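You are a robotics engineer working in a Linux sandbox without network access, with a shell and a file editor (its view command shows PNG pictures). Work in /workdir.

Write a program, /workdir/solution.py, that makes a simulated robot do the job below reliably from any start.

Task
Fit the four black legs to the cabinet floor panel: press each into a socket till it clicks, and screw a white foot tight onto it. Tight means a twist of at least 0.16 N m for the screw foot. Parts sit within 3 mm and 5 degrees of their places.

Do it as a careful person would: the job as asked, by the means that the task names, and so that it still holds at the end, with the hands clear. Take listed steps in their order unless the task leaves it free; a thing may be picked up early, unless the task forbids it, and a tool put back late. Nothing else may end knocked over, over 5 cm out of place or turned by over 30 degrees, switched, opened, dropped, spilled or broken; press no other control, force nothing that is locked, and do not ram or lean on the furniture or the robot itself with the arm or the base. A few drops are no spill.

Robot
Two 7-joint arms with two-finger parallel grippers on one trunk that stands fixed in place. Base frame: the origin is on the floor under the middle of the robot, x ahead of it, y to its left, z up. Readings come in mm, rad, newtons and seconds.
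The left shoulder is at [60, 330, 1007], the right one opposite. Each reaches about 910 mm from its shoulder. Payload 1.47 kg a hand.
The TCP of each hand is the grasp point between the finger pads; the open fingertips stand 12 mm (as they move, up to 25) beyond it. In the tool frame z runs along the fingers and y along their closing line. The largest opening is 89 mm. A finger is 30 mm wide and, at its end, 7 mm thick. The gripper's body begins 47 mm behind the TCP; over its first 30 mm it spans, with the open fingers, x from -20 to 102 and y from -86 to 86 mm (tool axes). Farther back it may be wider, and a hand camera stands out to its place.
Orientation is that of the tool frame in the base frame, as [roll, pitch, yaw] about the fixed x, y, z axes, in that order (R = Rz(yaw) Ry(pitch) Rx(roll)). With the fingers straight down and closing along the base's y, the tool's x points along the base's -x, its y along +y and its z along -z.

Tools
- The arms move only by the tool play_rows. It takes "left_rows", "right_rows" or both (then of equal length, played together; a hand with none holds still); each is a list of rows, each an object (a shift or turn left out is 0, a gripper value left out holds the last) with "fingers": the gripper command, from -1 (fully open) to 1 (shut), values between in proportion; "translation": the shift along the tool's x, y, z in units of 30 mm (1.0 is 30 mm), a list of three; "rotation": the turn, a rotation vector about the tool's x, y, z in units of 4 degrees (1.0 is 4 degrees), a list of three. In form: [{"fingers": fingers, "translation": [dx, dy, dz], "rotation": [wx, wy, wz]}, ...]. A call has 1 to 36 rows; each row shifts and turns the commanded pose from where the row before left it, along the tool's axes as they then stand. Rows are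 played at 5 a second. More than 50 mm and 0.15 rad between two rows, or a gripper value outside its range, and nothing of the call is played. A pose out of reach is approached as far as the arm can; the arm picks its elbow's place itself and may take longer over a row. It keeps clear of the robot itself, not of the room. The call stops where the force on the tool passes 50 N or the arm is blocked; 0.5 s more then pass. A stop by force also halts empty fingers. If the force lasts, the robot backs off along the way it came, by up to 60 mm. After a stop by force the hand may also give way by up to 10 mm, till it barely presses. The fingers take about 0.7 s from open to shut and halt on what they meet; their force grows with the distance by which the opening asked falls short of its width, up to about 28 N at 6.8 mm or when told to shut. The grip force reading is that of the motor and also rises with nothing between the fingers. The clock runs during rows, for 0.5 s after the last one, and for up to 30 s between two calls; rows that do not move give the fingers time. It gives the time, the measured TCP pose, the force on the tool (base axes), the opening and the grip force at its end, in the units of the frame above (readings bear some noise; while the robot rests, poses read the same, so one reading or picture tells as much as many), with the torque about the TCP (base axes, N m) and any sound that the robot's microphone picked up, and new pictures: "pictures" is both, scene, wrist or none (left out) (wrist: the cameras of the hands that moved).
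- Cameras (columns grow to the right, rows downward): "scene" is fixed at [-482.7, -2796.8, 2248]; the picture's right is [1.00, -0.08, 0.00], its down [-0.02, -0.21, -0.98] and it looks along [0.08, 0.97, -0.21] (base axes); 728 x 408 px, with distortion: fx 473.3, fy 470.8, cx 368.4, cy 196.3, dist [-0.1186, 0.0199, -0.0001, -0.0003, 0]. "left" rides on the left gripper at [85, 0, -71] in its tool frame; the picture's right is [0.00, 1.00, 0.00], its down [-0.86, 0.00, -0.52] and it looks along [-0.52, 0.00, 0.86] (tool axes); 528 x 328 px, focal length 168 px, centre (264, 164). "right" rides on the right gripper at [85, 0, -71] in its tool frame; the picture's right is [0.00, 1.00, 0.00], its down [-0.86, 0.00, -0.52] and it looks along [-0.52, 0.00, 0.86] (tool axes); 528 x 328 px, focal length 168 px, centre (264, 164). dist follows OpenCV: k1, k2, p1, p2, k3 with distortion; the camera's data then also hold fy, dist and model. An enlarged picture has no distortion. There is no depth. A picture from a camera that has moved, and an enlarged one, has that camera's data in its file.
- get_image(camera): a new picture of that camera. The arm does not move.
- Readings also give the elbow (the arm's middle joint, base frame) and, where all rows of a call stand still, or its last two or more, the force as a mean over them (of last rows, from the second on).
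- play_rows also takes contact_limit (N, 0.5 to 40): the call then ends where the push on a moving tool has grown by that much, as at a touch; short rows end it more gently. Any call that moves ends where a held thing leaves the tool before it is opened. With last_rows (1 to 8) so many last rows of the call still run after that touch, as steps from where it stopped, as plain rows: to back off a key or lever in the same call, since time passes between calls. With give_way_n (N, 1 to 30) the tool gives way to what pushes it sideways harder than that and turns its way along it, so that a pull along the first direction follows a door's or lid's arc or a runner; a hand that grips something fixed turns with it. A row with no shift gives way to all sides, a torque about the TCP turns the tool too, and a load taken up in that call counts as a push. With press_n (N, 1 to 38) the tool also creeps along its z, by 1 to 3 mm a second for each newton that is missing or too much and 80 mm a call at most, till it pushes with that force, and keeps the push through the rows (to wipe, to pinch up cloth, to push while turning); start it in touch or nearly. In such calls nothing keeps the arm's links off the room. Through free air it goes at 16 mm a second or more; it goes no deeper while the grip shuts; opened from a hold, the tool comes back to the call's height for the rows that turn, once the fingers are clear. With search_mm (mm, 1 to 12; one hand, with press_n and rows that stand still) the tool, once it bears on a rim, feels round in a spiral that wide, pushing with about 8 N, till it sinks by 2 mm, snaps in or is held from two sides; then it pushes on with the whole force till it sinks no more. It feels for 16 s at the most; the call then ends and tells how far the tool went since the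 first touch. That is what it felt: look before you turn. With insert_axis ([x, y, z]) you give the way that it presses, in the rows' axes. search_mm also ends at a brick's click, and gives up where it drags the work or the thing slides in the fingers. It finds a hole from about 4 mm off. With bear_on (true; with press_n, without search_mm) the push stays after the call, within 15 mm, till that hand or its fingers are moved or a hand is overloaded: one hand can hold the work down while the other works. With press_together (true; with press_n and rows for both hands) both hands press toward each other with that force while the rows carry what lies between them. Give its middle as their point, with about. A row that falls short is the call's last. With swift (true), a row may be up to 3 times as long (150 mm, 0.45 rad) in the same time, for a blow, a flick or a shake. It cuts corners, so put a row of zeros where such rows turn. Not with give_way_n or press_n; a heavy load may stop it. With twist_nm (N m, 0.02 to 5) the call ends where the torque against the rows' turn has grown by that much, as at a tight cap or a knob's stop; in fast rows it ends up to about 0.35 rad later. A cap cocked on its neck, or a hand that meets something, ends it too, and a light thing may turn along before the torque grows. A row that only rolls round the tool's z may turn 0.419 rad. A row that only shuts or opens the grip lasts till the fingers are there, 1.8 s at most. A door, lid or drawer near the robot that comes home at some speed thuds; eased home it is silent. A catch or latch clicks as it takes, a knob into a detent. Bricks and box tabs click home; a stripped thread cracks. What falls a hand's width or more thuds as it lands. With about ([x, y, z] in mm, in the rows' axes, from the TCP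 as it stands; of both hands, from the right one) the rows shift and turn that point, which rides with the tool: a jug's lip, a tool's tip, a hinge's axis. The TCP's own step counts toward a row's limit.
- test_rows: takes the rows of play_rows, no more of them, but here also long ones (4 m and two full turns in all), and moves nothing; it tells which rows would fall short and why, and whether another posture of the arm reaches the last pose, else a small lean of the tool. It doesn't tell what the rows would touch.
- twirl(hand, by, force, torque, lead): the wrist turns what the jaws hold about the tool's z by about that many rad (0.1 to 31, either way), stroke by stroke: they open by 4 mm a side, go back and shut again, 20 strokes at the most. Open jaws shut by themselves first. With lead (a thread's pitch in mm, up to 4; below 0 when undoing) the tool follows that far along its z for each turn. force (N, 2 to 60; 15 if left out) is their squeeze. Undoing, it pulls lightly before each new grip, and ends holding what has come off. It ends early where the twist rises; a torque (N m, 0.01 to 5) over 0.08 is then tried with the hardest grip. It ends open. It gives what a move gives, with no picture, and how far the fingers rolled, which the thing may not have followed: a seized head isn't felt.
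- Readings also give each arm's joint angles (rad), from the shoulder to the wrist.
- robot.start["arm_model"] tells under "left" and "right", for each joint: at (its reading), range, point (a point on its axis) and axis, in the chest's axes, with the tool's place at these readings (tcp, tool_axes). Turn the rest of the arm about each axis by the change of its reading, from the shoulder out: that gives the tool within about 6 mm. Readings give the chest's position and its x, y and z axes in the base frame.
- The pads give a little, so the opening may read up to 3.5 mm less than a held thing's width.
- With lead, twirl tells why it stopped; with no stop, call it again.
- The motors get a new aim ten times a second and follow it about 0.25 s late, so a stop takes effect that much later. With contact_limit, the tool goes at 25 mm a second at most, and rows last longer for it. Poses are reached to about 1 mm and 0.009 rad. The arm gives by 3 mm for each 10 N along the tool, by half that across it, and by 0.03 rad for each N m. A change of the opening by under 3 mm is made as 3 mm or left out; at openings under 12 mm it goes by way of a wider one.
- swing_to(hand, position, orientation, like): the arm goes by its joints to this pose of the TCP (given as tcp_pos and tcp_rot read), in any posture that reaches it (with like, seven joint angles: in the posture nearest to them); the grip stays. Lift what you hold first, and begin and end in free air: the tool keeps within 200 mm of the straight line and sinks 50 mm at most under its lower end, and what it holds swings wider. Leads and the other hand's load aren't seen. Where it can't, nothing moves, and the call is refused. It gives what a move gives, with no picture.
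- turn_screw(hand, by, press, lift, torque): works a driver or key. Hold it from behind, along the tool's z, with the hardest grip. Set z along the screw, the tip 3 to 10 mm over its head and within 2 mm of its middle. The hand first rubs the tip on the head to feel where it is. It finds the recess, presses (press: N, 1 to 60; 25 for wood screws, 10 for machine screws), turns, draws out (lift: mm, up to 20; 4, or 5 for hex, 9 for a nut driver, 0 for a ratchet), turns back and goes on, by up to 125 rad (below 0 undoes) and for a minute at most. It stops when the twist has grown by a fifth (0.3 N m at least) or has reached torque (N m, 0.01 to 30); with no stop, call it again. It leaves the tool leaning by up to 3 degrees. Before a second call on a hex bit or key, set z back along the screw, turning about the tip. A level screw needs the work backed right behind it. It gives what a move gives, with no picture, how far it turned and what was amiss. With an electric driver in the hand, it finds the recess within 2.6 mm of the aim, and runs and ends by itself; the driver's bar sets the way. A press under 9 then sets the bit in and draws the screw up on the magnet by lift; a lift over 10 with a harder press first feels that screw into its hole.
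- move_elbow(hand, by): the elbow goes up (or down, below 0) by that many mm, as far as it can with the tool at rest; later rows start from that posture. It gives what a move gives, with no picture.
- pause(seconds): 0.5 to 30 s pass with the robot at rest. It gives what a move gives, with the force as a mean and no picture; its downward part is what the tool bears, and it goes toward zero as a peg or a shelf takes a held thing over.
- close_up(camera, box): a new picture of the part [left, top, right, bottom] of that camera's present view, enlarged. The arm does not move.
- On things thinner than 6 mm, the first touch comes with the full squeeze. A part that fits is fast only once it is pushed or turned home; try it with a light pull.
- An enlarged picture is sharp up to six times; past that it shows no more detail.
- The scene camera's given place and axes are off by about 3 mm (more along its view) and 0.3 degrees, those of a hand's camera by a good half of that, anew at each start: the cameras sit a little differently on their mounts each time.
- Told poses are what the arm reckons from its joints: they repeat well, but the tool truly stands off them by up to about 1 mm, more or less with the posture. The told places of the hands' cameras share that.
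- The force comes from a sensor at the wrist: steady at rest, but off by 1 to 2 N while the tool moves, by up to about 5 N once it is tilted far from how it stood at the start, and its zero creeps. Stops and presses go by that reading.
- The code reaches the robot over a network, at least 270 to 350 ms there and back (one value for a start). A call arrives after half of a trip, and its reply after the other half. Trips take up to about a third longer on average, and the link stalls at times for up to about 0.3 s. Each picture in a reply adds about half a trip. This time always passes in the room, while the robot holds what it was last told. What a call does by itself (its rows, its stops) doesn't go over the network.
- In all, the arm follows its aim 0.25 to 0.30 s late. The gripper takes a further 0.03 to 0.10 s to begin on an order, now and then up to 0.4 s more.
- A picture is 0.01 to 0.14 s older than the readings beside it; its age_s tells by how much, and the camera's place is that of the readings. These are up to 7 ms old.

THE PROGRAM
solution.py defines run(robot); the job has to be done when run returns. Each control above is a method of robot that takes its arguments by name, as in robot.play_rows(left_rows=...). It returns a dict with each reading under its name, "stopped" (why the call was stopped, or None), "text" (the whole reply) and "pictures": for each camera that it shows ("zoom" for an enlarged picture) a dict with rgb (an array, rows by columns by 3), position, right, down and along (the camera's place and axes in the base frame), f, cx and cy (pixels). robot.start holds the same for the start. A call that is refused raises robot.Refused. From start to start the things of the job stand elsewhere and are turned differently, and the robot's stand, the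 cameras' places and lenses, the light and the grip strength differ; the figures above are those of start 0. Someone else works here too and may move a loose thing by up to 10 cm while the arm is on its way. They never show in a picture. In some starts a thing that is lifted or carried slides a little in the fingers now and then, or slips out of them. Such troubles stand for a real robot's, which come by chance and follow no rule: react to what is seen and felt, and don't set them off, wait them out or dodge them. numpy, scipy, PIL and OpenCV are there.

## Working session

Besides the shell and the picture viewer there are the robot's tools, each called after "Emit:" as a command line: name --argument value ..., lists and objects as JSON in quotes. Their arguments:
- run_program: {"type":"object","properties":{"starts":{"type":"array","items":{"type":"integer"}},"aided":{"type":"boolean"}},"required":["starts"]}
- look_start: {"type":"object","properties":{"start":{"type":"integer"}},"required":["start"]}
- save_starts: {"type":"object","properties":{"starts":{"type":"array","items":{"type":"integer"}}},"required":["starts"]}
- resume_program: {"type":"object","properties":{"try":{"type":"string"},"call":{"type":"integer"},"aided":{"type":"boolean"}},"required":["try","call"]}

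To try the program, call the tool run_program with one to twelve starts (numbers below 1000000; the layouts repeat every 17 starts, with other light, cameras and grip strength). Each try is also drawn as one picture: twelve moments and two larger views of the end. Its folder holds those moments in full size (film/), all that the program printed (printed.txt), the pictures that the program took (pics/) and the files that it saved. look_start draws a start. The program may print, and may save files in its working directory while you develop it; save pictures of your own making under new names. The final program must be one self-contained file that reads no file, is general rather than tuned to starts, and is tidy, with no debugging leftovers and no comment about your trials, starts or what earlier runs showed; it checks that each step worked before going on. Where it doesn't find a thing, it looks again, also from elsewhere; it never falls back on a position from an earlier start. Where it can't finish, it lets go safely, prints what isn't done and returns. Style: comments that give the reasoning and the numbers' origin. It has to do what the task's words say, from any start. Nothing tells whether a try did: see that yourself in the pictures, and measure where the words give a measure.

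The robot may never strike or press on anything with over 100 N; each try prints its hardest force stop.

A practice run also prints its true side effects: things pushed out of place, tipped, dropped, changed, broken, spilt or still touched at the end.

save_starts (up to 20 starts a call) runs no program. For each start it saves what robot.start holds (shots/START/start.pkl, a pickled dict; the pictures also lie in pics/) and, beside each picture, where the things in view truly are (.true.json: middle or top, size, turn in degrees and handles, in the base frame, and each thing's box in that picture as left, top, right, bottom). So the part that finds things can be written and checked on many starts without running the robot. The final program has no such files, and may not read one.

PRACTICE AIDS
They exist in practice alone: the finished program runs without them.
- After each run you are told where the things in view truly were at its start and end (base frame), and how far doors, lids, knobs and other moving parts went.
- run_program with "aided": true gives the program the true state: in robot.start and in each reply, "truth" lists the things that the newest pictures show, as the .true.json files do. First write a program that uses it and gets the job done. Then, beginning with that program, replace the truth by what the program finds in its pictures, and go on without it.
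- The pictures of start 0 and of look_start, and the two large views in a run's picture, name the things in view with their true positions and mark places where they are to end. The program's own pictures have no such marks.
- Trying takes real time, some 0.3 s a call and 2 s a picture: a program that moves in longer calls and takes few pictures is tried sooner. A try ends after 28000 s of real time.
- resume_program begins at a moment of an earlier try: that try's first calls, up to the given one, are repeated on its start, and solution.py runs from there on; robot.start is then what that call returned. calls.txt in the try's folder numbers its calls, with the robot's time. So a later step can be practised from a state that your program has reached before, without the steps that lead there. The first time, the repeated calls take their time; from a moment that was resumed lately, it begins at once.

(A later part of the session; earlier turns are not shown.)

```bash
cd /workdir; wc -l solution.py src/*.py; sed -n 1,420p solution.py
```

```text
  1489 solution.py
    93 src/a_head.py
   279 src/b_arm.py
   155 src/c_vision.py
    35 src/d2_fits.py
   287 src/d_bench.py
   640 src/e_job.py
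    33 src/g1.py
     8 src/x1.py
     1 src/x2.py
     4 src/x3.py
    14 src/z_audit.py
    66 src/z_dev.py
    15 src/z_max.py
     8 src/z_path.py
     7 src/z_res.py
    52 src/z_slip.py
  3186 total
"""Fit four legs to the cabinet floor panel and screw a foot tight onto each.

Lengths are in mm, angles in rad unless a name or comment says degrees, forces in N. Poses are
(position, rotation matrix) in the base frame; most helpers take whole stacks of them.
"""
import contextlib
import functools
import itertools

import cv2
import numpy as np
from scipy.spatial.transform import Rotation

UP = np.array([0.0, 0.0, 1.0])

# The work and its parts, as measured in enlarged hand-camera pictures and by touch.
BENCH = 740.0                      # height of the bench top
PANEL_TOP = BENCH + 18
PANEL_HALF = np.array([105.0, 152.5])
SOCKETS = np.array([[63, -110.5], [63, 110.5], [-63, -110.5], [-63, 110.5]])  # from its middle
PLATE_TOP, PLATE_HALF = PANEL_TOP + 3, 27.5     # a socket's square black plate
BOSS_TOP, BOSS_RADIUS = PANEL_TOP + 20, 18.0    # the tube on the plate that takes the spigot
LEG_LENGTH, LEG_WIDTH = 94.0, 31.8
LEG_SEAT = PANEL_TOP + 4           # height of the spigot's end once it has clicked
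LEG_TOP = LEG_SEAT + LEG_LENGTH
FOOT_HEIGHT, FOOT_WIDTH = 32.0, 47.5
FOOT_LOOSE = LEG_TOP + 25          # top of a foot that has dropped onto the first turn of the thread
FOOT_TIGHT = LEG_TOP + 15          # top of a foot that is screwed home
PITCH = 3.4
# Convex pieces as (distance along the axis, radius): a leg's spigot, collar, body and thread from
# the spigot's end, and a foot's rim and hub from its pad, out of which its axis points.
LEG_PROFILE = [[(0, 11.7), (1, 12.7), (16, 12.7)], [(15.5, 18.2), (19.4, 18.2), (21.9, 15.7)],
               [(21, 15.7), (76, 15.7)], [(76, 11.8), (92, 11.8), (LEG_LENGTH, 10.5)]]
FOOT_PROFILE = [[(0, 22.5), (-2, 24), (-9, 24)], [(-9, 18), (-FOOT_HEIGHT, 17)]]
LEG_SLOPE = -0.045                 # a lying leg rests on its collar and the far end of its body
TIPPED = np.radians(74)            # tilt of a foot that lies on the edges of its rim and its hub

# The hand camera's place and axes (right, down, along) in the tool frame, from the robot's data.
CAMERA = np.array([85.0, 0.0, -71.0])
CAMERA_AXES = np.array([[0, 1, 0], [-0.856, 0, -0.517], [-0.517, 0, 0.856]]).T
LOOK_LEAN = np.radians(14)         # centres the part of its view that the fingers leave free
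MAX_OPENING = 89.0


class Trouble(Exception):
    """A step did not go as planned; the caller looks again and starts that step anew."""


# ---------------------------------------------------------------------------------------------
# Geometry
# ---------------------------------------------------------------------------------------------

def unit(v):
    v = np.asarray(v, float)
    return v / np.linalg.norm(v, axis=-1, keepdims=True)


def turn(rotation_vector):
    return Rotation.from_rotvec(rotation_vector).as_matrix()


def turn_vector(rot):
    return Rotation.from_matrix(rot).as_rotvec()


def heading(angle):
    return np.array([np.cos(angle), np.sin(angle), 0.0])


def bearing(v):
    return np.arctan2(v[1], v[0])


def at_height(point, z):
    return np.array([point[0], point[1], z], float)


def frame(z, x):
    """The rotation with this z axis whose x axis is as near to x as can be."""
    z = unit(z)
    x = unit(x - z * (x @ z))
    return np.column_stack([x, np.cross(z, x), z])


def leaning(azimuth, lean):
    """Fingers down, camera towards the azimuth, then the fingertips swung that way by lean."""
    out = heading(azimuth)
    return frame(out * np.sin(lean) - UP * np.cos(lean), out * np.cos(lean) + UP * np.sin(lean))


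def box(xs, ys, zs):
    return np.array(list(itertools.product(xs, ys, zs)), float)


# ---------------------------------------------------------------------------------------------
# The arms: kinematics, shape and moves
# ---------------------------------------------------------------------------------------------

class Chain:
    """Kinematics of one arm after robot.start["arm_model"], for many postures at once."""

    def __init__(self, start, side):
        model = start["arm_model"][side]
        chest, origin = np.array(start["chest axes"]).T, np.array(start["chest position"])
        self.at = np.array(model["at"])
        self.points = np.array(model["point"]) @ chest.T + origin
        self.axes = unit(np.array(model["axis"]) @ chest.T)
        self.tcp = chest @ model["tcp"] + origin
        self.rot = Rotation.from_matrix(chest @ np.array(model["tool_axes"]).T).as_matrix()
        self.shoulder = self.points[1]

    def forward(self, joints):
        """Tool positions and rotations, and each joint's point and axis."""
        n = len(joints)
        rot, shift = np.tile(np.eye(3), (n, 1, 1)), np.zeros((n, 3))
        points, axes = np.empty((n, 7, 3)), np.empty((n, 7, 3))
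        for i in range(7):
            points[:, i] = rot @ self.points[i] + shift
            axes[:, i] = rot @ self.axes[i]
            rot = rot @ turn(np.outer(joints[:, i] - self.at[i], self.axes[i]))
            shift = points[:, i] - rot @ self.points[i]
        return rot @ self.tcp + shift, rot @ self.rot, points, axes

    def solve(self, pos, rot):
        """Elbow-up postures for these poses, and which of them the arm takes with ease.

        Joint 3 stays at zero and joint 7 only spins the tool, so five joints are solved for the
        position and the tool's z axis, and the spin follows.
        """
        joints = np.tile([0, 0.3, 0, 1.8, 0, 1.1, 0.0], (len(pos), 1))
        reach = pos - 200 * rot[:, :, 2] - self.shoulder
        joints[:, 0] = np.arctan2(reach[:, 1], reach[:, 0]) * np.sign(self.axes[0, 2])
        free = [0, 1, 3, 4, 5, 6]
        for _ in range(25):
            p, r, points, axes = self.forward(joints)
            # 300 mm, the length of a link, weighs as much as one radian.
            error = np.hstack([(pos - p) / 300, np.cross(r[:, :, 2], rot[:, :, 2])])
            slope = np.concatenate([np.cross(axes, p[:, None] - points) / 300, axes], 2)[:, free]
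            damping = (1e-4 + 0.05 * (error ** 2).sum(1))[:, None, None] * np.eye(6)
            step = np.linalg.solve(slope @ slope.transpose(0, 2, 1) + damping,
                                   slope @ error[:, :, None])[:, :, 0]
            joints[:, free] += step / np.maximum(1, np.abs(step).max(1, keepdims=True) / 0.4)
        spin = np.arctan2((r[:, :, 1] * rot[:, :, 0]).sum(1), (r[:, :, 0] * rot[:, :, 0]).sum(1))
        joints[:, 6] += spin * np.sign((axes[:, 6] * r[:, :, 2]).sum(1))
        joints[:, 6] = (joints[:, 6] + np.pi) % (2 * np.pi) - np.pi
        # The robot places the elbow itself, so the bounds stay well inside the joints' ranges:
        # the elbow short of straight (0.4), the wrist bent one way only, the spin short of 3.05.
        easy = ((joints > [-2.2, -1.2, -1, 0.72, -2.0, 0.3, -2.6])
                & (joints < [2.2, 1.6, 1, 2.85, 2.0, 2.0, 2.6])).all(1)
        clear_of_trunk = points[:, 5, 0] > 200
        return joints, easy & clear_of_trunk & (np.linalg.norm(error, axis=1) < 3e-3)


def fingertip(opening):
    """How far the fingertips stand beyond the TCP: they swing on links of 55 mm."""
    return np.sqrt(55 ** 2 - (opening / 2 - 9) ** 2) - 30


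def hand_shape(opening):
    """Points on the fingers, and points on the body and camera, in the tool frame."""
    tip, half = fingertip(opening), opening / 2
    profile = [(0, 0), (7, 0), (8, 15), (14, 18), (16, 36), (28, 46), (40, 56)]  # outward, back
    fingers = np.array([[x, side * (half + out), tip - back]
                        for x in (-15, -5, 5, 15) for side in (-1, 1) for out, back in profile])
    body = np.vstack([box([-20, 0, 20], np.linspace(-half - 42, half + 42, 7), [-47, -77]),
                      box([-55, -24, 7, 38], np.linspace(-55, 55, 5), [-80, -115, -150]),
                      box([55, 78, 102], [-17, 0, 17], [-62, -95])])
    return fingers, body


class Arm:
    """One arm. pos and rot are the commanded pose, from which the robot counts the next rows."""

    def __init__(self, robot, side, readings, bench):
        self.robot, self.side, self.readings, self.bench = robot, side, readings, bench
        self.chain, self.lens = Chain(robot.start, side), robot.start["pictures"][side]
        self.pos, self.rot = self.pose()
        self.opening = self.read("grip_width")
        self.held = None        # the part that it carries, in the tool frame
        self.parked = False
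        self.heard = ""
        self.camera_error = np.zeros(3)     # the camera's told place less its true one, tool axes

    def read(self, name):
        return np.array(self.readings[f"{self.side}_{name}"], float)

    def pose(self):
        return self.read("tcp_pos"), Rotation.from_euler("xyz", self.read("tcp_rot")).as_matrix()

    def call(self, control, **arguments):
        try:
            reply = getattr(self.robot, control)(**arguments)
        except self.robot.Refused as refusal:
            raise Trouble(f"{control} was refused: {refusal}") from refusal
        self.readings.update(reply)
        self.heard += str(reply.get("heard") or "")
        return reply

    def outward(self, point):
        return bearing(np.subtract(point[:2], self.chain.shoulder[:2]))

    def clearance(self, pos, rot, joints, opening, load=None, margin=0, without=None):
        """Least height of fingers, hand, wrist and load over what stands on the bench."""
        heights = self.bench.heights(without)

        def over(points, radius):
            at = cells(points)
            return (points[..., 2] - widened(heights, radius + margin)[at[..., 0], at[..., 1]]).min(1)

        def placed(shape):
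            return pos[:, None] + shape @ rot.transpose(0, 2, 1)

        fingers, body = hand_shape(opening)
        # The wrist and the lower forearm count as balls of 50 mm radius.
        p, _, points, _ = self.chain.forward(joints)
        elbow, wrist, flange = points[:, 3], points[:, 5], pos - 170 * rot[:, :, 2]
        links = np.stack([wrist, 0.7 * wrist + 0.3 * elbow, 0.4 * wrist + 0.6 * elbow], 1)
        links = np.concatenate([links + (pos - p)[:, None], flange[:, None],
                                flange[:, None] - 77 * rot[:, None, :, 2]], 1)
        # The bulky parts are known less well than the fingers, and get 8 mm to spare.
        gaps = [over(placed(fingers), 2), over(placed(body), 8) - 8, over(links, 50) - 58]
        if load is not None:
            gaps.append(over(placed(load), 2))
        return np.min(gaps, axis=0)

    def rate(self, poses, opening, rise, without=None):
        """For a list of poses that are reached from rise mm above: the clearance at each (-inf
        where out of easy reach), and how far it twists and stretches the arm."""
        pos, rot = np.array([p for p, _ in poses]), np.array([r for _, r in poses])
        joints, easy = self.chain.solve(pos, rot)
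        easy &= self.chain.solve(pos + rise * UP, rot)[1]
        gap = self.clearance(pos, rot, joints, opening, without=without)
        strain = (0.5 * joints[:, 4] ** 2 + 0.25 * joints[:, 6] ** 2
                  + 4 * np.maximum(0, 1 - joints[:, 3]) + 4 * np.maximum(0, 0.6 - joints[:, 5]))
        # A grasp that has failed is not the first choice again.
        for missed_pos, missed_rot in self.bench.misses:
            strain += 15 * ((np.linalg.norm(pos - missed_pos, axis=1) < 25) & ((rot * missed_rot).sum((1, 2)) > 2.9))
        return np.where(easy, gap, -np.inf), strain

    def choose(self, poses, opening, rise, costs=0.0, without=None):
        """The best of these poses that is in reach and clear; with a part, after a short, low carry."""
        gap, strain = self.rate(poses, opening, rise, without)
        if gap.max() < 0:
            raise Trouble(f"the {self.side} hand has no room or reach near {np.round(poses[0][0])}")
        for i in np.flatnonzero(gap >= 0) if self.held else []:
            p, r = self.route(poses[i][0] + rise * UP, poses[i][1])
            heights = (p + r @ self.held.middle)[:, 2] - BENCH
            strain[i] += heights.sum() / 250 + (~self.chain.solve(p, r)[1]).sum() / 4
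        return poses[np.where(gap >= 0, strain + costs - np.minimum(gap, 15) / 10, np.inf).argmin()]

    def play(self, path, step=45.0, swing=0.148, **limits):
        """Go through a list of poses in rows of at most step and swing; tell why it stopped."""
        rows, pos, rot = [], self.pos, self.rot
        for next_pos, next_rot in path:
            shift, spin = next_pos - pos, turn_vector(rot.T @ next_rot)
            n = int(max(1, np.ceil(np.linalg.norm(shift) / step), np.ceil(np.linalg.norm(spin) / swing)))
            for i in range(n):
                rows.append({"translation": list((rot @ turn(spin * i / n)).T @ shift / n / 30),
                             "rotation": list(np.degrees(spin) / n / 4)})
            pos, rot = next_pos, next_rot
        for first in range(0, len(rows), 36):
            reply = self.call("play_rows", **{f"{self.side}_rows": rows[first:first + 36]}, **limits)
            if reply["stopped"] or "now the measured one" in reply["text"]:
                self.take_stock()
                return reply["stopped"] or "fell short"
        self.pos, self.rot = pos, rot
        return None

    def move(self, pos, rot=None, **limits):
        return self.play([(pos, self.rot if rot is None else rot)], **limits)

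    def take_stock(self):
        """Count the next rows from the measured pose, so that no error is carried along. Only
        right while nothing pushes on the hand."""
        self.pos, self.rot = self.pose()

    def feel(self, pos, rot=None, force=8):
        """A slow straight move near things, which must not touch any."""
        rot = self.rot if rot is None else rot
        self.take_stock()
        stopped = self.move(pos, rot, step=5, contact_limit=force)
        if stopped:
            raise Trouble(f"the {self.side} hand was stopped near {np.round(self.pos)}: {stopped}")

    def route(self, pos, rot):
        """Positions and rotations, a row apart, that lead over everything to a pose or above it.

        The way is a straight line in the joints, so that no joint runs into its limit, and is
        raised wherever it would pass within 20 mm of anything. A part is carried no higher than
        that and at 125 mm/s, so that it does not go far if it slips.
        """
        start = self.read("joint angles")
        goal = self.chain.solve(pos[None], rot[None])[0][0]
        share = np.linspace(0, 1, 2 + int(np.abs(goal - start).max() / 0.02))[:, None]
        joints = start + share * (goal - start)
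        p, r, points, _ = self.chain.forward(joints)
        if self.held:
            # From jaws that slant, a slipping part would slide off sideways and roll far.
            closing, wrist = r[:, :, 1], points[:, 5]
            slant = np.arcsin(closing[:, 2:])
            level = turn(unit(np.cross(closing, UP)) * ((1 - share) * slant[0] + share * slant[-1] - slant))
            p, r = wrist + (level @ (p - wrist)[..., None])[..., 0], level @ r
        p += (1 - share) * (self.pos - p[0]) + share * (pos - p[-1])
        r[0], r[-1] = self.rot, rot
        load = np.vstack(self.held.pieces())[::4] if self.held else None
        lift = 20 - self.clearance(p, r, joints, self.opening, load, margin=20)
        fixed = [0, -1] if self.held else slice(None)       # where the way must not sink
        lift[fixed] = np.maximum(lift[fixed], 0)
        # Rise early and sink late, at 45 degrees, since the arm cuts corners.
        run = np.r_[0, np.cumsum(np.linalg.norm(np.diff(p[:, :2], axis=0), axis=1) + 1)]
        p[:, 2] = (p[:, 2] + lift - np.abs(run[:, None] - run)).max(1)
        rows = np.maximum(np.linalg.norm(np.diff(p, axis=0), axis=1) / (25 if self.held else 35),
                          np.linalg.norm(turn_vector(r[:-1].transpose(0, 2, 1) @ r[1:]), axis=1) / 0.12)
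        kept = np.r_[0, np.flatnonzero(np.diff(np.floor(np.cumsum(rows)))) + 1, -1]
        return p[kept], r[kept]

    def travel(self, pos, rot):
        """Go to a pose by its route, ending with a slow descent if it is low."""
        self.take_stock()
        p, r = self.route(pos, rot)
        stopped = self.play(list(zip(p[:1], r[:1])) + list(zip(p, r)))
        if stopped:
            raise Trouble(f"the {self.side} arm was stopped near {np.round(self.pos)}: {stopped}")
        # The elbow drifts sideways over many rows; at its highest it is where the plans assume it.
        if abs(self.read("joint angles")[2]) > 0.55:
            self.move_elbow(150)
        if p[-1, 2] - pos[2] > 0.5:
            self.feel(pos)

    def move_elbow(self, by):
        with contextlib.suppress(Trouble):      # the hand holds the same pose either way
            self.call("move_elbow", hand=self.side, by=by)

    def grip(self, opening):
        """Drive the fingers to an opening (0 squeezes as hard as they can); tell the width."""
        self.call("play_rows", **{f"{self.side}_rows": [{"fingers": 1 - 2 * opening / MAX_OPENING}]})
        self.opening = float(self.read("grip_width"))
        return self.opening

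    def look_at(self, point, distance):
        """Bring the camera over a point, or as nearly over it as the arm reaches."""
        poses, tilts = [], np.radians([-20, -10, 0, 10, 20, 30, 40])
        for tilt in tilts:
            rot = leaning(self.outward(point), LOOK_LEAN + tilt)
            ray = leaning(self.outward(point), tilt)[:, 2]
            poses.append((point - distance * ray - rot @ CAMERA, rot))
        self.travel(*self.choose(poses, self.opening, 0, 10 * np.abs(tilts)))

    def picture(self):
        shot = self.call("get_image", camera=self.side)["pictures"][self.side]
        return Picture(shot, self.rot @ self.camera_error)

    def close_up(self, points, spare):
        """An enlarged picture that holds these points with some mm to spare around them."""
        full = self.lens
        height, width = full["rgb"].shape[:2]
        pos, rot = self.pose()
        seen = (points - pos - rot @ CAMERA) @ rot @ CAMERA_AXES
        pixels = full["f"] * seen[:, :2] / seen[:, 2:] + [full["cx"], full["cy"]]
        half = np.ptp(pixels, axis=0) / 2 + full["f"] * spare / seen[:, 2].mean()
        # Past six times an enlarged picture shows no more.
        half = np.array([width, height]) * np.clip(max(half / [width, height]), 1 / 12, 1 / 2)
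        middle = np.clip((pixels.min(0) + pixels.max(0)) / 2, half, [width, height] - half)
        corners = [int(round(v)) for v in (*(middle - half), *(middle + half))]
        shot = self.call("close_up", camera=self.side, box=corners)["pictures"]["zoom"]
        return Picture(shot, rot @ self.camera_error)

    def screens(self):
        """What hides things from its camera: the fingers and what they hold."""
        pose = self.pose()
        return finger_pieces(*pose, self.opening) + (self.held.moved(*pose).pieces() if self.held else [])


# ---------------------------------------------------------------------------------------------
# Exact places: a part's outline is fitted to the edges in an enlarged picture
# ---------------------------------------------------------------------------------------------

class Picture:
    def __init__(self, shot, error=0.0):
        self.rgb = shot["rgb"].astype(np.float32)
        self.origin = np.array(shot["position"], float) - error
        self.axes = np.column_stack([shot["right"], shot["down"], shot["along"]])
        self.f, self.centre = shot["f"], np.array([shot["cx"], shot["cy"]]) - 0.5

    def project(self, points):
        seen = (points - self.origin) @ self.axes
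        return self.f * seen[..., :2] / np.maximum(seen[..., 2:], 1) + self.centre

    def mask(self, pieces):
        """The pixels that these convex pieces cover."""
        mask = np.zeros(self.rgb.shape[:2], np.float32)
        for piece in pieces:
            hull = cv2.convexHull(np.clip(self.project(piece), -2000, 2000).astype(np.float32))
            cv2.fillConvexPoly(mask, np.round(hull * 8).astype(np.int32), 1, shift=3)
        return mask


def sample(image, pixels, outside=0):
    """The image's values at an array (a x b x 2) of pixel positions."""
    return cv2.remap(image, pixels.astype(np.float32), None, cv2.INTER_LINEAR, borderValue=outside)


def lathe(base, axis, *profile):
    """Points of a turned piece; the profile is pairs of (distance along the axis, radius)."""
    u = unit(np.cross(axis, np.eye(3)[np.argmin(np.abs(axis))]))
    angles = np.linspace(0, 2 * np.pi, 32, endpoint=False)[:, None]
    ring = np.cos(angles) * u + np.sin(angles) * np.cross(axis, u)
    return np.vstack([base + s * axis + radius * ring for s, radius in profile])


def leg_pieces(tip, axis):
    return [lathe(tip, axis, *profile) for profile in LEG_PROFILE]


def socket_pieces(middle, yaw):
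    """Plate and boss of a socket; middle is that of the plate's top."""
    sides = [-PLATE_HALF, PLATE_HALF]
    return [middle + box(sides, sides, [-3, 0]) @ turn(yaw * UP).T,
            lathe(middle, UP, (0, BOSS_RADIUS), (BOSS_TOP - PLATE_TOP, BOSS_RADIUS))]
```

```bash
cd /workdir; sed -n 420,860p solution.py
```

```text
def foot_pieces(top, axis):
    return [lathe(top, axis, *profile) for profile in FOOT_PROFILE]


def pad_pieces(top, axis):
    """The dark pad on a foot."""
    return [lathe(top, axis, (0, 18.8))]


def finger_pieces(pos, rot, opening):
    fingers = hand_shape(opening)[0]
    return [pos + fingers[side * fingers[:, 1] >= 0] @ rot.T for side in (-1, 1)]


def outline(picture, pieces, hidden, spacing):
    """Evenly spaced places on the visible outline of the pieces' union, and their normals.

    A place is a row of weights on the pieces' points, so that it moves along with them.
    """
    pixels = picture.project(np.vstack(pieces))
    weights, normals, first = [], [], 0
    for piece in pieces:
        hull = first + cv2.convexHull(pixels[first:first + len(piece)].astype(np.float32),
                                      returnPoints=False)[:, 0]
        sides = pixels[np.roll(hull, -1)] - pixels[hull]
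        run = np.r_[0, np.cumsum(np.linalg.norm(sides, axis=1))]
        at = np.arange(spacing / 2, run[-1], max(spacing, run[-1] / 400))
        side = np.searchsorted(run, at) - 1
        share = (at - run[side]) / np.diff(run)[side]
        rows = np.zeros((len(at), len(pixels)))
        rows[np.arange(len(at)), hull[side]] = 1 - share
        rows[np.arange(len(at)), np.roll(hull, -1)[side]] = share
        weights.append(rows)
        normals.append(unit(sides[side]) @ [[0, -1], [1, 0]])
        first += len(piece)
    weights, normals = np.vstack(weights), np.vstack(normals)
    beyond = (weights @ pixels + 2.5 * normals)[None]
    free = sample(np.maximum(picture.mask(pieces), hidden), beyond, outside=1)[0] < 0.3
    return weights[free], normals[free]


def fit(picture, model, spreads, ranges, screens, white=False):
    """Fit the outline of a part that is darker than its ground, or of a white one.

    model(change) gives the part's convex pieces for a change of its pose parameters, spreads
    says how far each may be off, and ranges lists the changes of each that are tried before the
    fine fit. Screens are pieces that hide it. Gives the change and the share of the outline
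    that lies on an edge in the end.
    """
    change = np.zeros(len(spreads))
    middle = np.vstack(model(change)).mean(0)
    scale = picture.f / np.linalg.norm(middle - picture.origin)          # pixels to the mm
    hidden = cv2.dilate(picture.mask(screens), np.ones((int(3 * scale) | 1,) * 2, np.uint8))
    # White stands out from the light wood in blue alone.
    grey, sign = (picture.rgb[..., 2].copy(), -1) if white else (picture.rgb.mean(2), 1)

    def gradient(blur):
        """Scaled so that a step edge reads its height as a share of the brightness there."""
        smooth = cv2.GaussianBlur(grey, (0, 0), blur)
        slopes = [cv2.Sobel(smooth, -1, dx, 1 - dx) / 8 for dx in (1, 0)]
        level = cv2.GaussianBlur(grey, (0, 0), 3 * blur) + 15
        return sign * np.dstack(slopes) * (2.5 * np.hypot(blur, 1) / level)[..., None]

    def contrast(field, pixels, normals):
        g = sample(field, pixels)
        return (g * normals).sum(-1) - 0.5 * np.abs((g[..., ::-1] * normals * [1, -1]).sum(-1))

    def places():
        """The outline's pixels, their normals, and how they move with each parameter."""
        weights, normals = outline(picture, model(change), hidden, 1.2 * scale)
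        steps = np.vstack([np.zeros(len(spreads)), np.diag(spreads) * 0.01])
        pixels = np.array([weights @ picture.project(np.vstack(model(change + s))) for s in steps])
        return pixels[0], normals, (pixels[1:] - pixels[0]) / (0.01 * np.reshape(spreads, (-1, 1, 1)))

    pixels, normals, moves = places()
    if len(pixels) < 30:
        return change, 0.0
    trials = np.array(list(itertools.product(*ranges)))
    found = contrast(gradient(max(1, 0.9 * scale)), pixels + np.tensordot(trials, moves, 1), normals)
    change = trials[np.clip(found, -0.1, 0.35).mean(1).argmax()].astype(float)

    field = gradient(max(0.9, 0.25 * scale))
    for window in (3, 2.5, 2, 1.5, 1.2, 1.2):
        pixels, normals, moves = places()
        if len(pixels) < 30:
            return change, 0.0
        offsets = np.linspace(-window, window, 31)
        found = contrast(field, pixels + offsets[:, None, None] * scale * normals, normals)
        best = (found * (1 - 0.5 * (offsets[:, None] / window) ** 2)).argmax(0).clip(1, 29)
        low, peak, high = (found[best + k, np.arange(len(best))] for k in (-1, 0, 1))
        miss = offsets[best] + window / 15 * np.clip((high - low) / (4 * peak - 2 * (low + high) + 1e-6), -2, 2)
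        slope = (moves * normals).sum(-1).T / scale
        step = np.zeros(len(spreads))
        for _ in range(4):
            # Faint edges and those far from the rest count less; an edge is good to about 0.4 mm.
            rest = miss - slope @ step
            weight = np.clip(peak / 0.3, 0, 1) ** 2 / (1 + (rest / (0.25 * window)) ** 2) ** 2 / 0.4 ** 2
            step = np.linalg.solve(slope.T * weight @ slope + np.diag(np.power(spreads, -2.0)),
                                   slope.T * weight @ miss - change * np.power(spreads, -2.0))
        change += step
    return change, float(np.mean((peak > 0.08) & (np.abs(rest) < 0.7)))


def span(limit, step):
    return np.linspace(-limit, limit, 2 * int(np.ceil(limit / step)) + 1)


# ---------------------------------------------------------------------------------------------
# Rough places: pictures from above are merged into a map of the bench
# ---------------------------------------------------------------------------------------------

CELL = 2.0
MAP_ORIGIN = np.array([160.0, -700.0])      # the map holds all that the arms can reach
GRID = MAP_ORIGIN + CELL * np.dstack(np.meshgrid(np.arange(480), np.arange(720), indexing="ij"))
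FREE_ROWS = 174                             # the fingers hide a hand camera's rows below this


def on_plane(z):
    return np.dstack([GRID, np.full(GRID.shape[:2], z)])


def tints(picture):
    """Log brightness, red against blue and green against both, each less the bench's own.

    The bench's colour is the most frequent one, which cancels exposure and colour cast.
    """
    red, green, blue = np.log(cv2.GaussianBlur(picture.rgb, (0, 0), 0.6) + 10).transpose(2, 0, 1)
    image = np.dstack([(red + green + blue) / 3, red - blue, green - (red + blue) / 2])
    pixels = picture.project(on_plane(BENCH)[::3, ::3])
    values = sample(image[:FREE_ROWS], pixels, outside=(np.nan,) * 3).reshape(-1, 3)
    values = values[np.isfinite(values[:, 0])]
    counts, edges = np.histogram(values[:, 1], np.arange(-1, 1, 0.02))
    usual = edges[np.convolve(counts, np.ones(5), "same").argmax()] + 0.01
    return image - np.median(values[np.abs(values[:, 1] - usual) < 0.05], axis=0)


def overhead(pictures, z):
    """The tints on the plane at height z: in each cell the median of the three steepest views.

    What lies in that plane agrees between the views; the hand's shadow and tall things do not.
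    """
    layers, slants = [], []
    for picture in pictures:
        layer = sample(tints(picture)[:FREE_ROWS], picture.project(on_plane(z)), outside=(np.nan,) * 3)
        layers.append(layer)
        slants.append(np.where(np.isfinite(layer[..., 0]),
                               np.linalg.norm(GRID - picture.origin[:2], axis=2), np.inf))
    a, b, c = np.take_along_axis(np.array(layers), np.argsort(slants, axis=0)[:3, ..., None], 0)
    median = np.maximum(np.minimum(a, b), np.minimum(np.maximum(a, b), c))
    return np.where(np.isnan(median), a, median)


def patch(shape, reach, yaw=0.0):
    """A filter that takes the mean over the cells where shape(u, v) holds, u along the yaw."""
    x, y = np.meshgrid(*[CELL * np.arange(-reach // CELL, reach // CELL + 1)] * 2, indexing="ij")
    inside = shape(x * np.cos(yaw) + y * np.sin(yaw), y * np.cos(yaw) - x * np.sin(yaw))
    return (inside / inside.sum()).astype(np.float32)


def mean_over(image, shape, reach, yaw=0.0):
    return cv2.filter2D(image, -1, patch(shape, reach, yaw))


def peaks(scores, least, apart):
    """(place, layer) of the best cells of a stack of score maps, the best first."""
    score, layer, found = scores.max(0), scores.argmax(0), []
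    while score.max() > least:
        cell = np.unravel_index(score.argmax(), score.shape)
        found.append((GRID[cell], layer[cell]))
        score[np.linalg.norm(GRID - GRID[cell], axis=2) < apart] = 0
    return found


def find_panel(tint):
    """The panel's middle and yaw: a wooden oblong with four dark squares, or None."""
    wood, light = np.clip(tint[..., 1] / 0.3, 0, 1), np.clip(tint[..., 0], -0.6, 0.3)

    def from_socket(u, v):
        return np.maximum(np.abs(np.abs(u) - SOCKETS[1, 0]), np.abs(np.abs(v) - SOCKETS[1, 1]))

    def from_edge(u, v):
        return np.maximum(np.abs(u) - PANEL_HALF[0], np.abs(v) - PANEL_HALF[1])

    def score(yaw):
        board = patch(lambda u, v: (from_edge(u, v) < 0) & (from_socket(u, v) > 30), 200, yaw)
        around = patch(lambda u, v: np.abs(from_edge(u, v) - 8) < 6, 200, yaw)
        plates = patch(lambda u, v: from_socket(u, v) < PLATE_HALF - 1, 200, yaw)
        rims = patch(lambda u, v: np.abs(from_socket(u, v) - 35) < 6, 200, yaw)
        return np.minimum(cv2.filter2D(wood, -1, board - around), cv2.filter2D(light, -1, rims - plates))

    rough = max(np.radians(np.arange(-90, 90, 5)), key=lambda yaw: score(yaw).max())
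    yaws = rough + np.radians(np.arange(-4, 5))
    found = peaks(np.array([score(yaw) for yaw in yaws]), 0.35, 2000)
    return (found[0][0], yaws[found[0][1]]) if found else None


def colourless(tint):
    """1 where a cell is black, grey or white, which reads about 0.15 redder than the bench."""
    return np.clip(2 - np.hypot(tint[..., 1] - 0.16, tint[..., 2]) / 0.07, 0, 1)


def find_legs(tint, where):
    """Middles and yaws (either way round) of dark, colourless bars of a leg's size."""
    # Shadows are dark too and a leg's gloss is not, so the tint counts for more than darkness.
    light = tint[..., 0]
    leg = (0.65 * colourless(tint) * (light < 0.1) + 0.35 * np.clip(-light / 0.6, 0, 1)) * where
    yaws = np.radians(np.arange(0, 180, 7.5))
    scores = [cv2.filter2D(leg, -1, patch(lambda u, v: (np.abs(u) < 46) & (np.abs(v) < 14), 64, yaw)
                           - patch(lambda u, v: np.abs(np.maximum(np.abs(u) - 53, np.abs(v) - 24)) < 4, 64, yaw))
              for yaw in yaws]
    return [(place, yaws[layer]) for place, layer in peaks(np.array(scores), 0.38, 36)]


def find_feet(tint):
    """Middles of light rings round a dark pad."""
    light = tint[..., 0]
    quarters = [mean_over(light, lambda u, v: (np.abs(np.hypot(u, v) - 21.5) < 2) & (u >= np.abs(v)), 26, yaw)
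                for yaw in np.radians([0, 90, 180, 270])]
    score = np.min(quarters, axis=0) - np.maximum(mean_over(light, lambda u, v: np.hypot(u, v) < 16, 26), -0.7)
    score *= mean_over(colourless(tint), lambda u, v: np.hypot(u, v) < 22, 26)
    return [place for place, _ in peaks(score[None], 0.28, 40)]


def find_spots(tint, where):
    """Middles of colourless spots of a foot's size that are not black: feet that lie any way."""
    foot = colourless(tint) * (tint[..., 0] > -0.3) * where
    score = (mean_over(foot, lambda u, v: np.hypot(u, v) < 18, 36)
             - mean_over(foot, lambda u, v: np.abs(np.hypot(u, v) - 32) < 4, 36))
    return [place for place, _ in peaks(score[None], 0.25, 40)]


def cells(points):
    """Map rows and columns of points; those off the map count as on its border."""
    return np.clip(np.round((points[..., :2] - MAP_ORIGIN) / CELL).astype(np.int32), 0, np.array(GRID.shape[:2]) - 1)


def footprint(points):
    mask = np.zeros(GRID.shape[:2], np.uint8)
    cv2.fillConvexPoly(mask, cv2.convexHull(np.ascontiguousarray(cells(points)[:, ::-1])), 1)
    return mask


def widened(image, radius):
    """Each cell takes the highest value within the radius (an octagon, for speed)."""
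    steps = int(round(radius / CELL))
    square = int(round(0.41 * steps))
    image = cv2.dilate(image, np.ones((2 * square + 1,) * 2, np.uint8))
    return cv2.dilate(image, cv2.getStructuringElement(cv2.MORPH_CROSS, (3, 3)), iterations=steps - square)


class Part:
    """A loose leg (point: the spigot's end) or foot (point: the pad's middle) and its axis."""

    def __init__(self, kind, point, axis):
        self.kind, self.point, self.axis = kind, point, axis

    @classmethod
    def lying_leg(cls, middle, yaw, floor, slope=LEG_SLOPE):
        axis = heading(yaw) * np.cos(slope) + UP * np.sin(slope)
        return cls("leg", np.zeros(3), axis).set_down(middle, floor)

    @classmethod
    def resting_foot(cls, middle, floor, tilt=0.0, yaw=0.0):
        """A foot whose axis is tilted from the vertical, towards the yaw."""
        return cls("foot", np.zeros(3), heading(yaw) * np.sin(tilt) + UP * np.cos(tilt)).set_down(middle, floor)

    def set_down(self, middle, floor):
        """The part, turned as it is, with its middle over a place and its lowest point at a height."""
        return Part(self.kind, self.point + at_height(middle[:2] - self.middle[:2], floor - self.bottom), self.axis)

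    @property
    def bottom(self):
        ends = LEG_PROFILE if self.kind == "leg" else FOOT_PROFILE
        along, radius = np.vstack(ends).T
        return self.point[2] + (along * self.axis[2] - radius * np.hypot(*self.axis[:2])).min()

    @property
    def leans(self):
        """Whether a loose leg has one end up on something."""
        return abs(self.axis[2] - LEG_SLOPE) > 0.02

    @property
    def middle(self):
        return self.point + self.axis * (LEG_LENGTH / 2 if self.kind == "leg" else -FOOT_HEIGHT / 2)

    @property
    def upright(self):
        return self.axis[2] > 0.98

    def pieces(self):
        return (leg_pieces if self.kind == "leg" else foot_pieces)(self.point, self.axis)

    def moved(self, pos, rot):
        """The part in the base frame, if it is given in that of a tool with this pose."""
        return Part(self.kind, pos + rot @ self.point, rot @ self.axis)

    def seen_from(self, pos, rot):
        return self.moved(-rot.T @ pos, rot.T)


class Bench:
    """What is known to stand on the bench."""

    def __init__(self):
        self.clutter = np.full(GRID.shape[:2], BENCH + 150, np.float32)     # until it has been seen
        self.top = np.zeros(GRID.shape[:2], np.uint8)                       # the bench's extent
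        self.foreign = self.top                                             # neither bench nor panel
        self.middle, self.yaw = None, 0.0                                   # the panel's pose
        self.tops = [BOSS_TOP] * 4                                          # height at each socket
        self.parts = []
        self.misses = []                                                    # grasps that came to nothing

    def on_panel(self, offset, z):
        return at_height(self.middle, z) + np.r_[offset, 0] @ turn(self.yaw * UP).T

    def socket(self, index):
        return self.on_panel(SOCKETS[index], PLATE_TOP)

    def panel_cells(self):
        return footprint(np.array([self.on_panel(PANEL_HALF * corner, 0)
                                   for corner in itertools.product((-1, 1), repeat=2)]))

    def floor(self, point):
        """Height of the surface under a loose part."""
        return PANEL_TOP if self.panel_cells()[tuple(cells(point))] else BENCH

    def loose(self, kind):
        return [part for part in self.parts if part.kind == kind]

    def floor_under(self, part):
        """The lowest surface under a part, on which it stands if it leans across the panel's edge."""
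        return min(self.floor(part.middle + side * (part.point - part.middle)) for side in (-1, 1))

    def update(self, pictures):
        """Take the panel and the clutter from these pictures; give likely legs and likely feet."""
        tint = overhead(pictures, PANEL_TOP)
        bare = (np.hypot(tint[..., 1], tint[..., 2]) < 0.06) & (tint[..., 0] < 0.33)
        tint = np.nan_to_num(tint).astype(np.float32)
        panel = find_panel(tint)
        if panel is None:
            raise Trouble("the panel is not to be seen")
        # The panel looks the same after half a turn: the sockets keep their numbers.
        self.middle, self.yaw = panel[0], self.yaw + (panel[1] - self.yaw + np.pi / 2) % np.pi - np.pi / 2

        solid = cv2.morphologyEx(bare.astype(np.uint8), cv2.MORPH_OPEN, np.ones((7, 7), np.uint8))
        _, labels, stats, _ = cv2.connectedComponentsWithStats(solid)
        # The bench goes on behind the cards, beyond the map's far end.
        seen = GRID[labels == 1 + stats[1:, cv2.CC_STAT_AREA].argmax()]
        self.top = footprint(np.vstack([seen, seen + [1000, 0]]))
        rims = np.nan_to_num(overhead(pictures, BENCH + FOOT_HEIGHT)).astype(np.float32)
        sockets = np.array([self.socket(i)[:2] for i in range(4)])
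        rings = [place for place in find_feet(rims)
                 if self.top[tuple(cells(place))] and np.linalg.norm(sockets - place, axis=1).min() > 40]
        taken = [footprint(np.vstack(pieces)) for pieces in [foot_pieces(at_height(place, 0), UP) for place in rings]
                 + [socket_pieces(self.socket(i), self.yaw) for i in range(4)]]
        self.parts = []
        self.foreign = ~bare * (1 - widened(1 - self.top, 16)) * (1 - widened(self.panel_cells(), 8))
        open_ground = self.top * (1 - widened(np.max(taken, axis=0), 6))
        return ([Part.lying_leg(place, yaw, self.floor(place)) for place, yaw in find_legs(tint, open_ground)],
                [Part.resting_foot(place, self.floor(place)) for place in rings + find_spots(tint, open_ground)])

    def map_clutter(self):
        """Whatever else stands on the bench counts as 80 mm high, as the pipe stubs are. What
        hides it up to the map's far end is an instruction card, which leans back at 55 degrees."""
        foreign = self.foreign.copy()
        for part in self.parts:
            foreign[widened(footprint(np.vstack(part.pieces())), 14) > 0] = 0
        for step, size in ((cv2.MORPH_OPEN, 5), (cv2.MORPH_CLOSE, 15)):
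            foreign = cv2.morphologyEx(foreign, step, np.ones((size, size), np.uint8))
        behind = CELL * np.minimum.accumulate(foreign[::-1])[::-1].cumsum(0)
        self.clutter = (BENCH + np.maximum(80 * foreign, np.minimum(1.43 * behind, 270))).astype(np.float32)

    def fittings(self, without=None):
        """Convex pieces of the sockets, and of what stands in all but the one of this index."""
        pieces = []
        for index, top in enumerate(self.tops):
            plate = self.socket(index)
            pieces += socket_pieces(plate, self.yaw)
            if top > BOSS_TOP and without != index:
                pieces += leg_pieces(at_height(plate, LEG_SEAT + 1), UP)
            if top >= FOOT_TIGHT and without != index:
                pieces += foot_pieces(at_height(plate, top), UP)
        return pieces

    def heights(self, without=None):
        """The height of the highest thing in each cell, leaving out a loose part or a socket's."""
        heights = self.clutter.copy()
        if self.middle is None:
            return heights
        pieces = self.fittings(without) + [p for part in self.parts if part is not without for p in part.pieces()]
        for mask, z in [(self.panel_cells(), PANEL_TOP)] + [(footprint(p), p[:, 2].max()) for p in pieces]:
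            np.maximum(heights, np.float32(z), out=heights, where=mask > 0)
        return heights

def fit_lying_leg(picture, guess, lengthwise, across, screens):
    """A lying leg within so many mm of a guess, and the share of its outline that fits. Only one
    that leans on something has its height and slope left open."""
    along = turn(bearing(guess.axis) * UP)

    def place(change):
        axis = turn(change[3] * UP) @ turn(change[4] * along[:, 1]) @ guess.axis
        return Part("leg", guess.middle + along @ change[:3] - axis * LEG_LENGTH / 2, axis)

    height, slope = (8, 0.15) if guess.leans else (1.5, 0.001)
    change, share = fit(picture, lambda change: place(change).pieces(), [lengthwise, across, height, 0.2, slope],
                        [span(lengthwise, 1.5), span(across, 1.5), [0], span(0.2, 0.05), [0]], screens)
    return place(change), share


def fit_fallen_foot(picture, guess, screens):
    """A foot that lies about as guessed, and the share of its outline that fits."""
    level = unit(np.cross(guess.axis, UP) + [1e-6, 0, 0])

    def place(change):
        axis = turn(change[3] * UP + change[4] * level) @ guess.axis
        return Part("foot", guess.middle + change[:3] + axis * FOOT_HEIGHT / 2, axis)

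    change, share = fit(picture, lambda change: place(change).pieces(), [10, 10, 6, 0.3, 0.2],
                        [span(15, 1.5), span(15, 1.5), [0], span(0.18, 0.09), [0]], screens, white=True)
    return place(change), share


def fit_pad(picture, guess, screens):
    """An upright foot within 12 mm of a guess, and the share of its pad's outline that fits."""
    change, share = fit(picture, lambda change: pad_pieces(guess.point + change, UP), [10, 10, 5],
                        [span(12, 1.5), span(12, 1.5), span(9, 1.5)], screens)
    return Part("foot", guess.point + change, UP), share


# ---------------------------------------------------------------------------------------------
# Grasps
# ---------------------------------------------------------------------------------------------

OPENINGS = {"leg": 44.0, "foot": 61.0}      # 6 mm a side more than the part
WIDTHS = {"leg": LEG_WIDTH, "foot": FOOT_WIDTH}
LEAST_HOLD = 15.0                           # fingers that shut further than this are empty
HOVER = 55.0                                # from this high the open fingers clear a lying part
SLANT = np.radians(45)                      # halfway, so one grasp serves a leg lying and upright
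AZIMUTHS = np.radians(np.arange(0, 360, 10))
```

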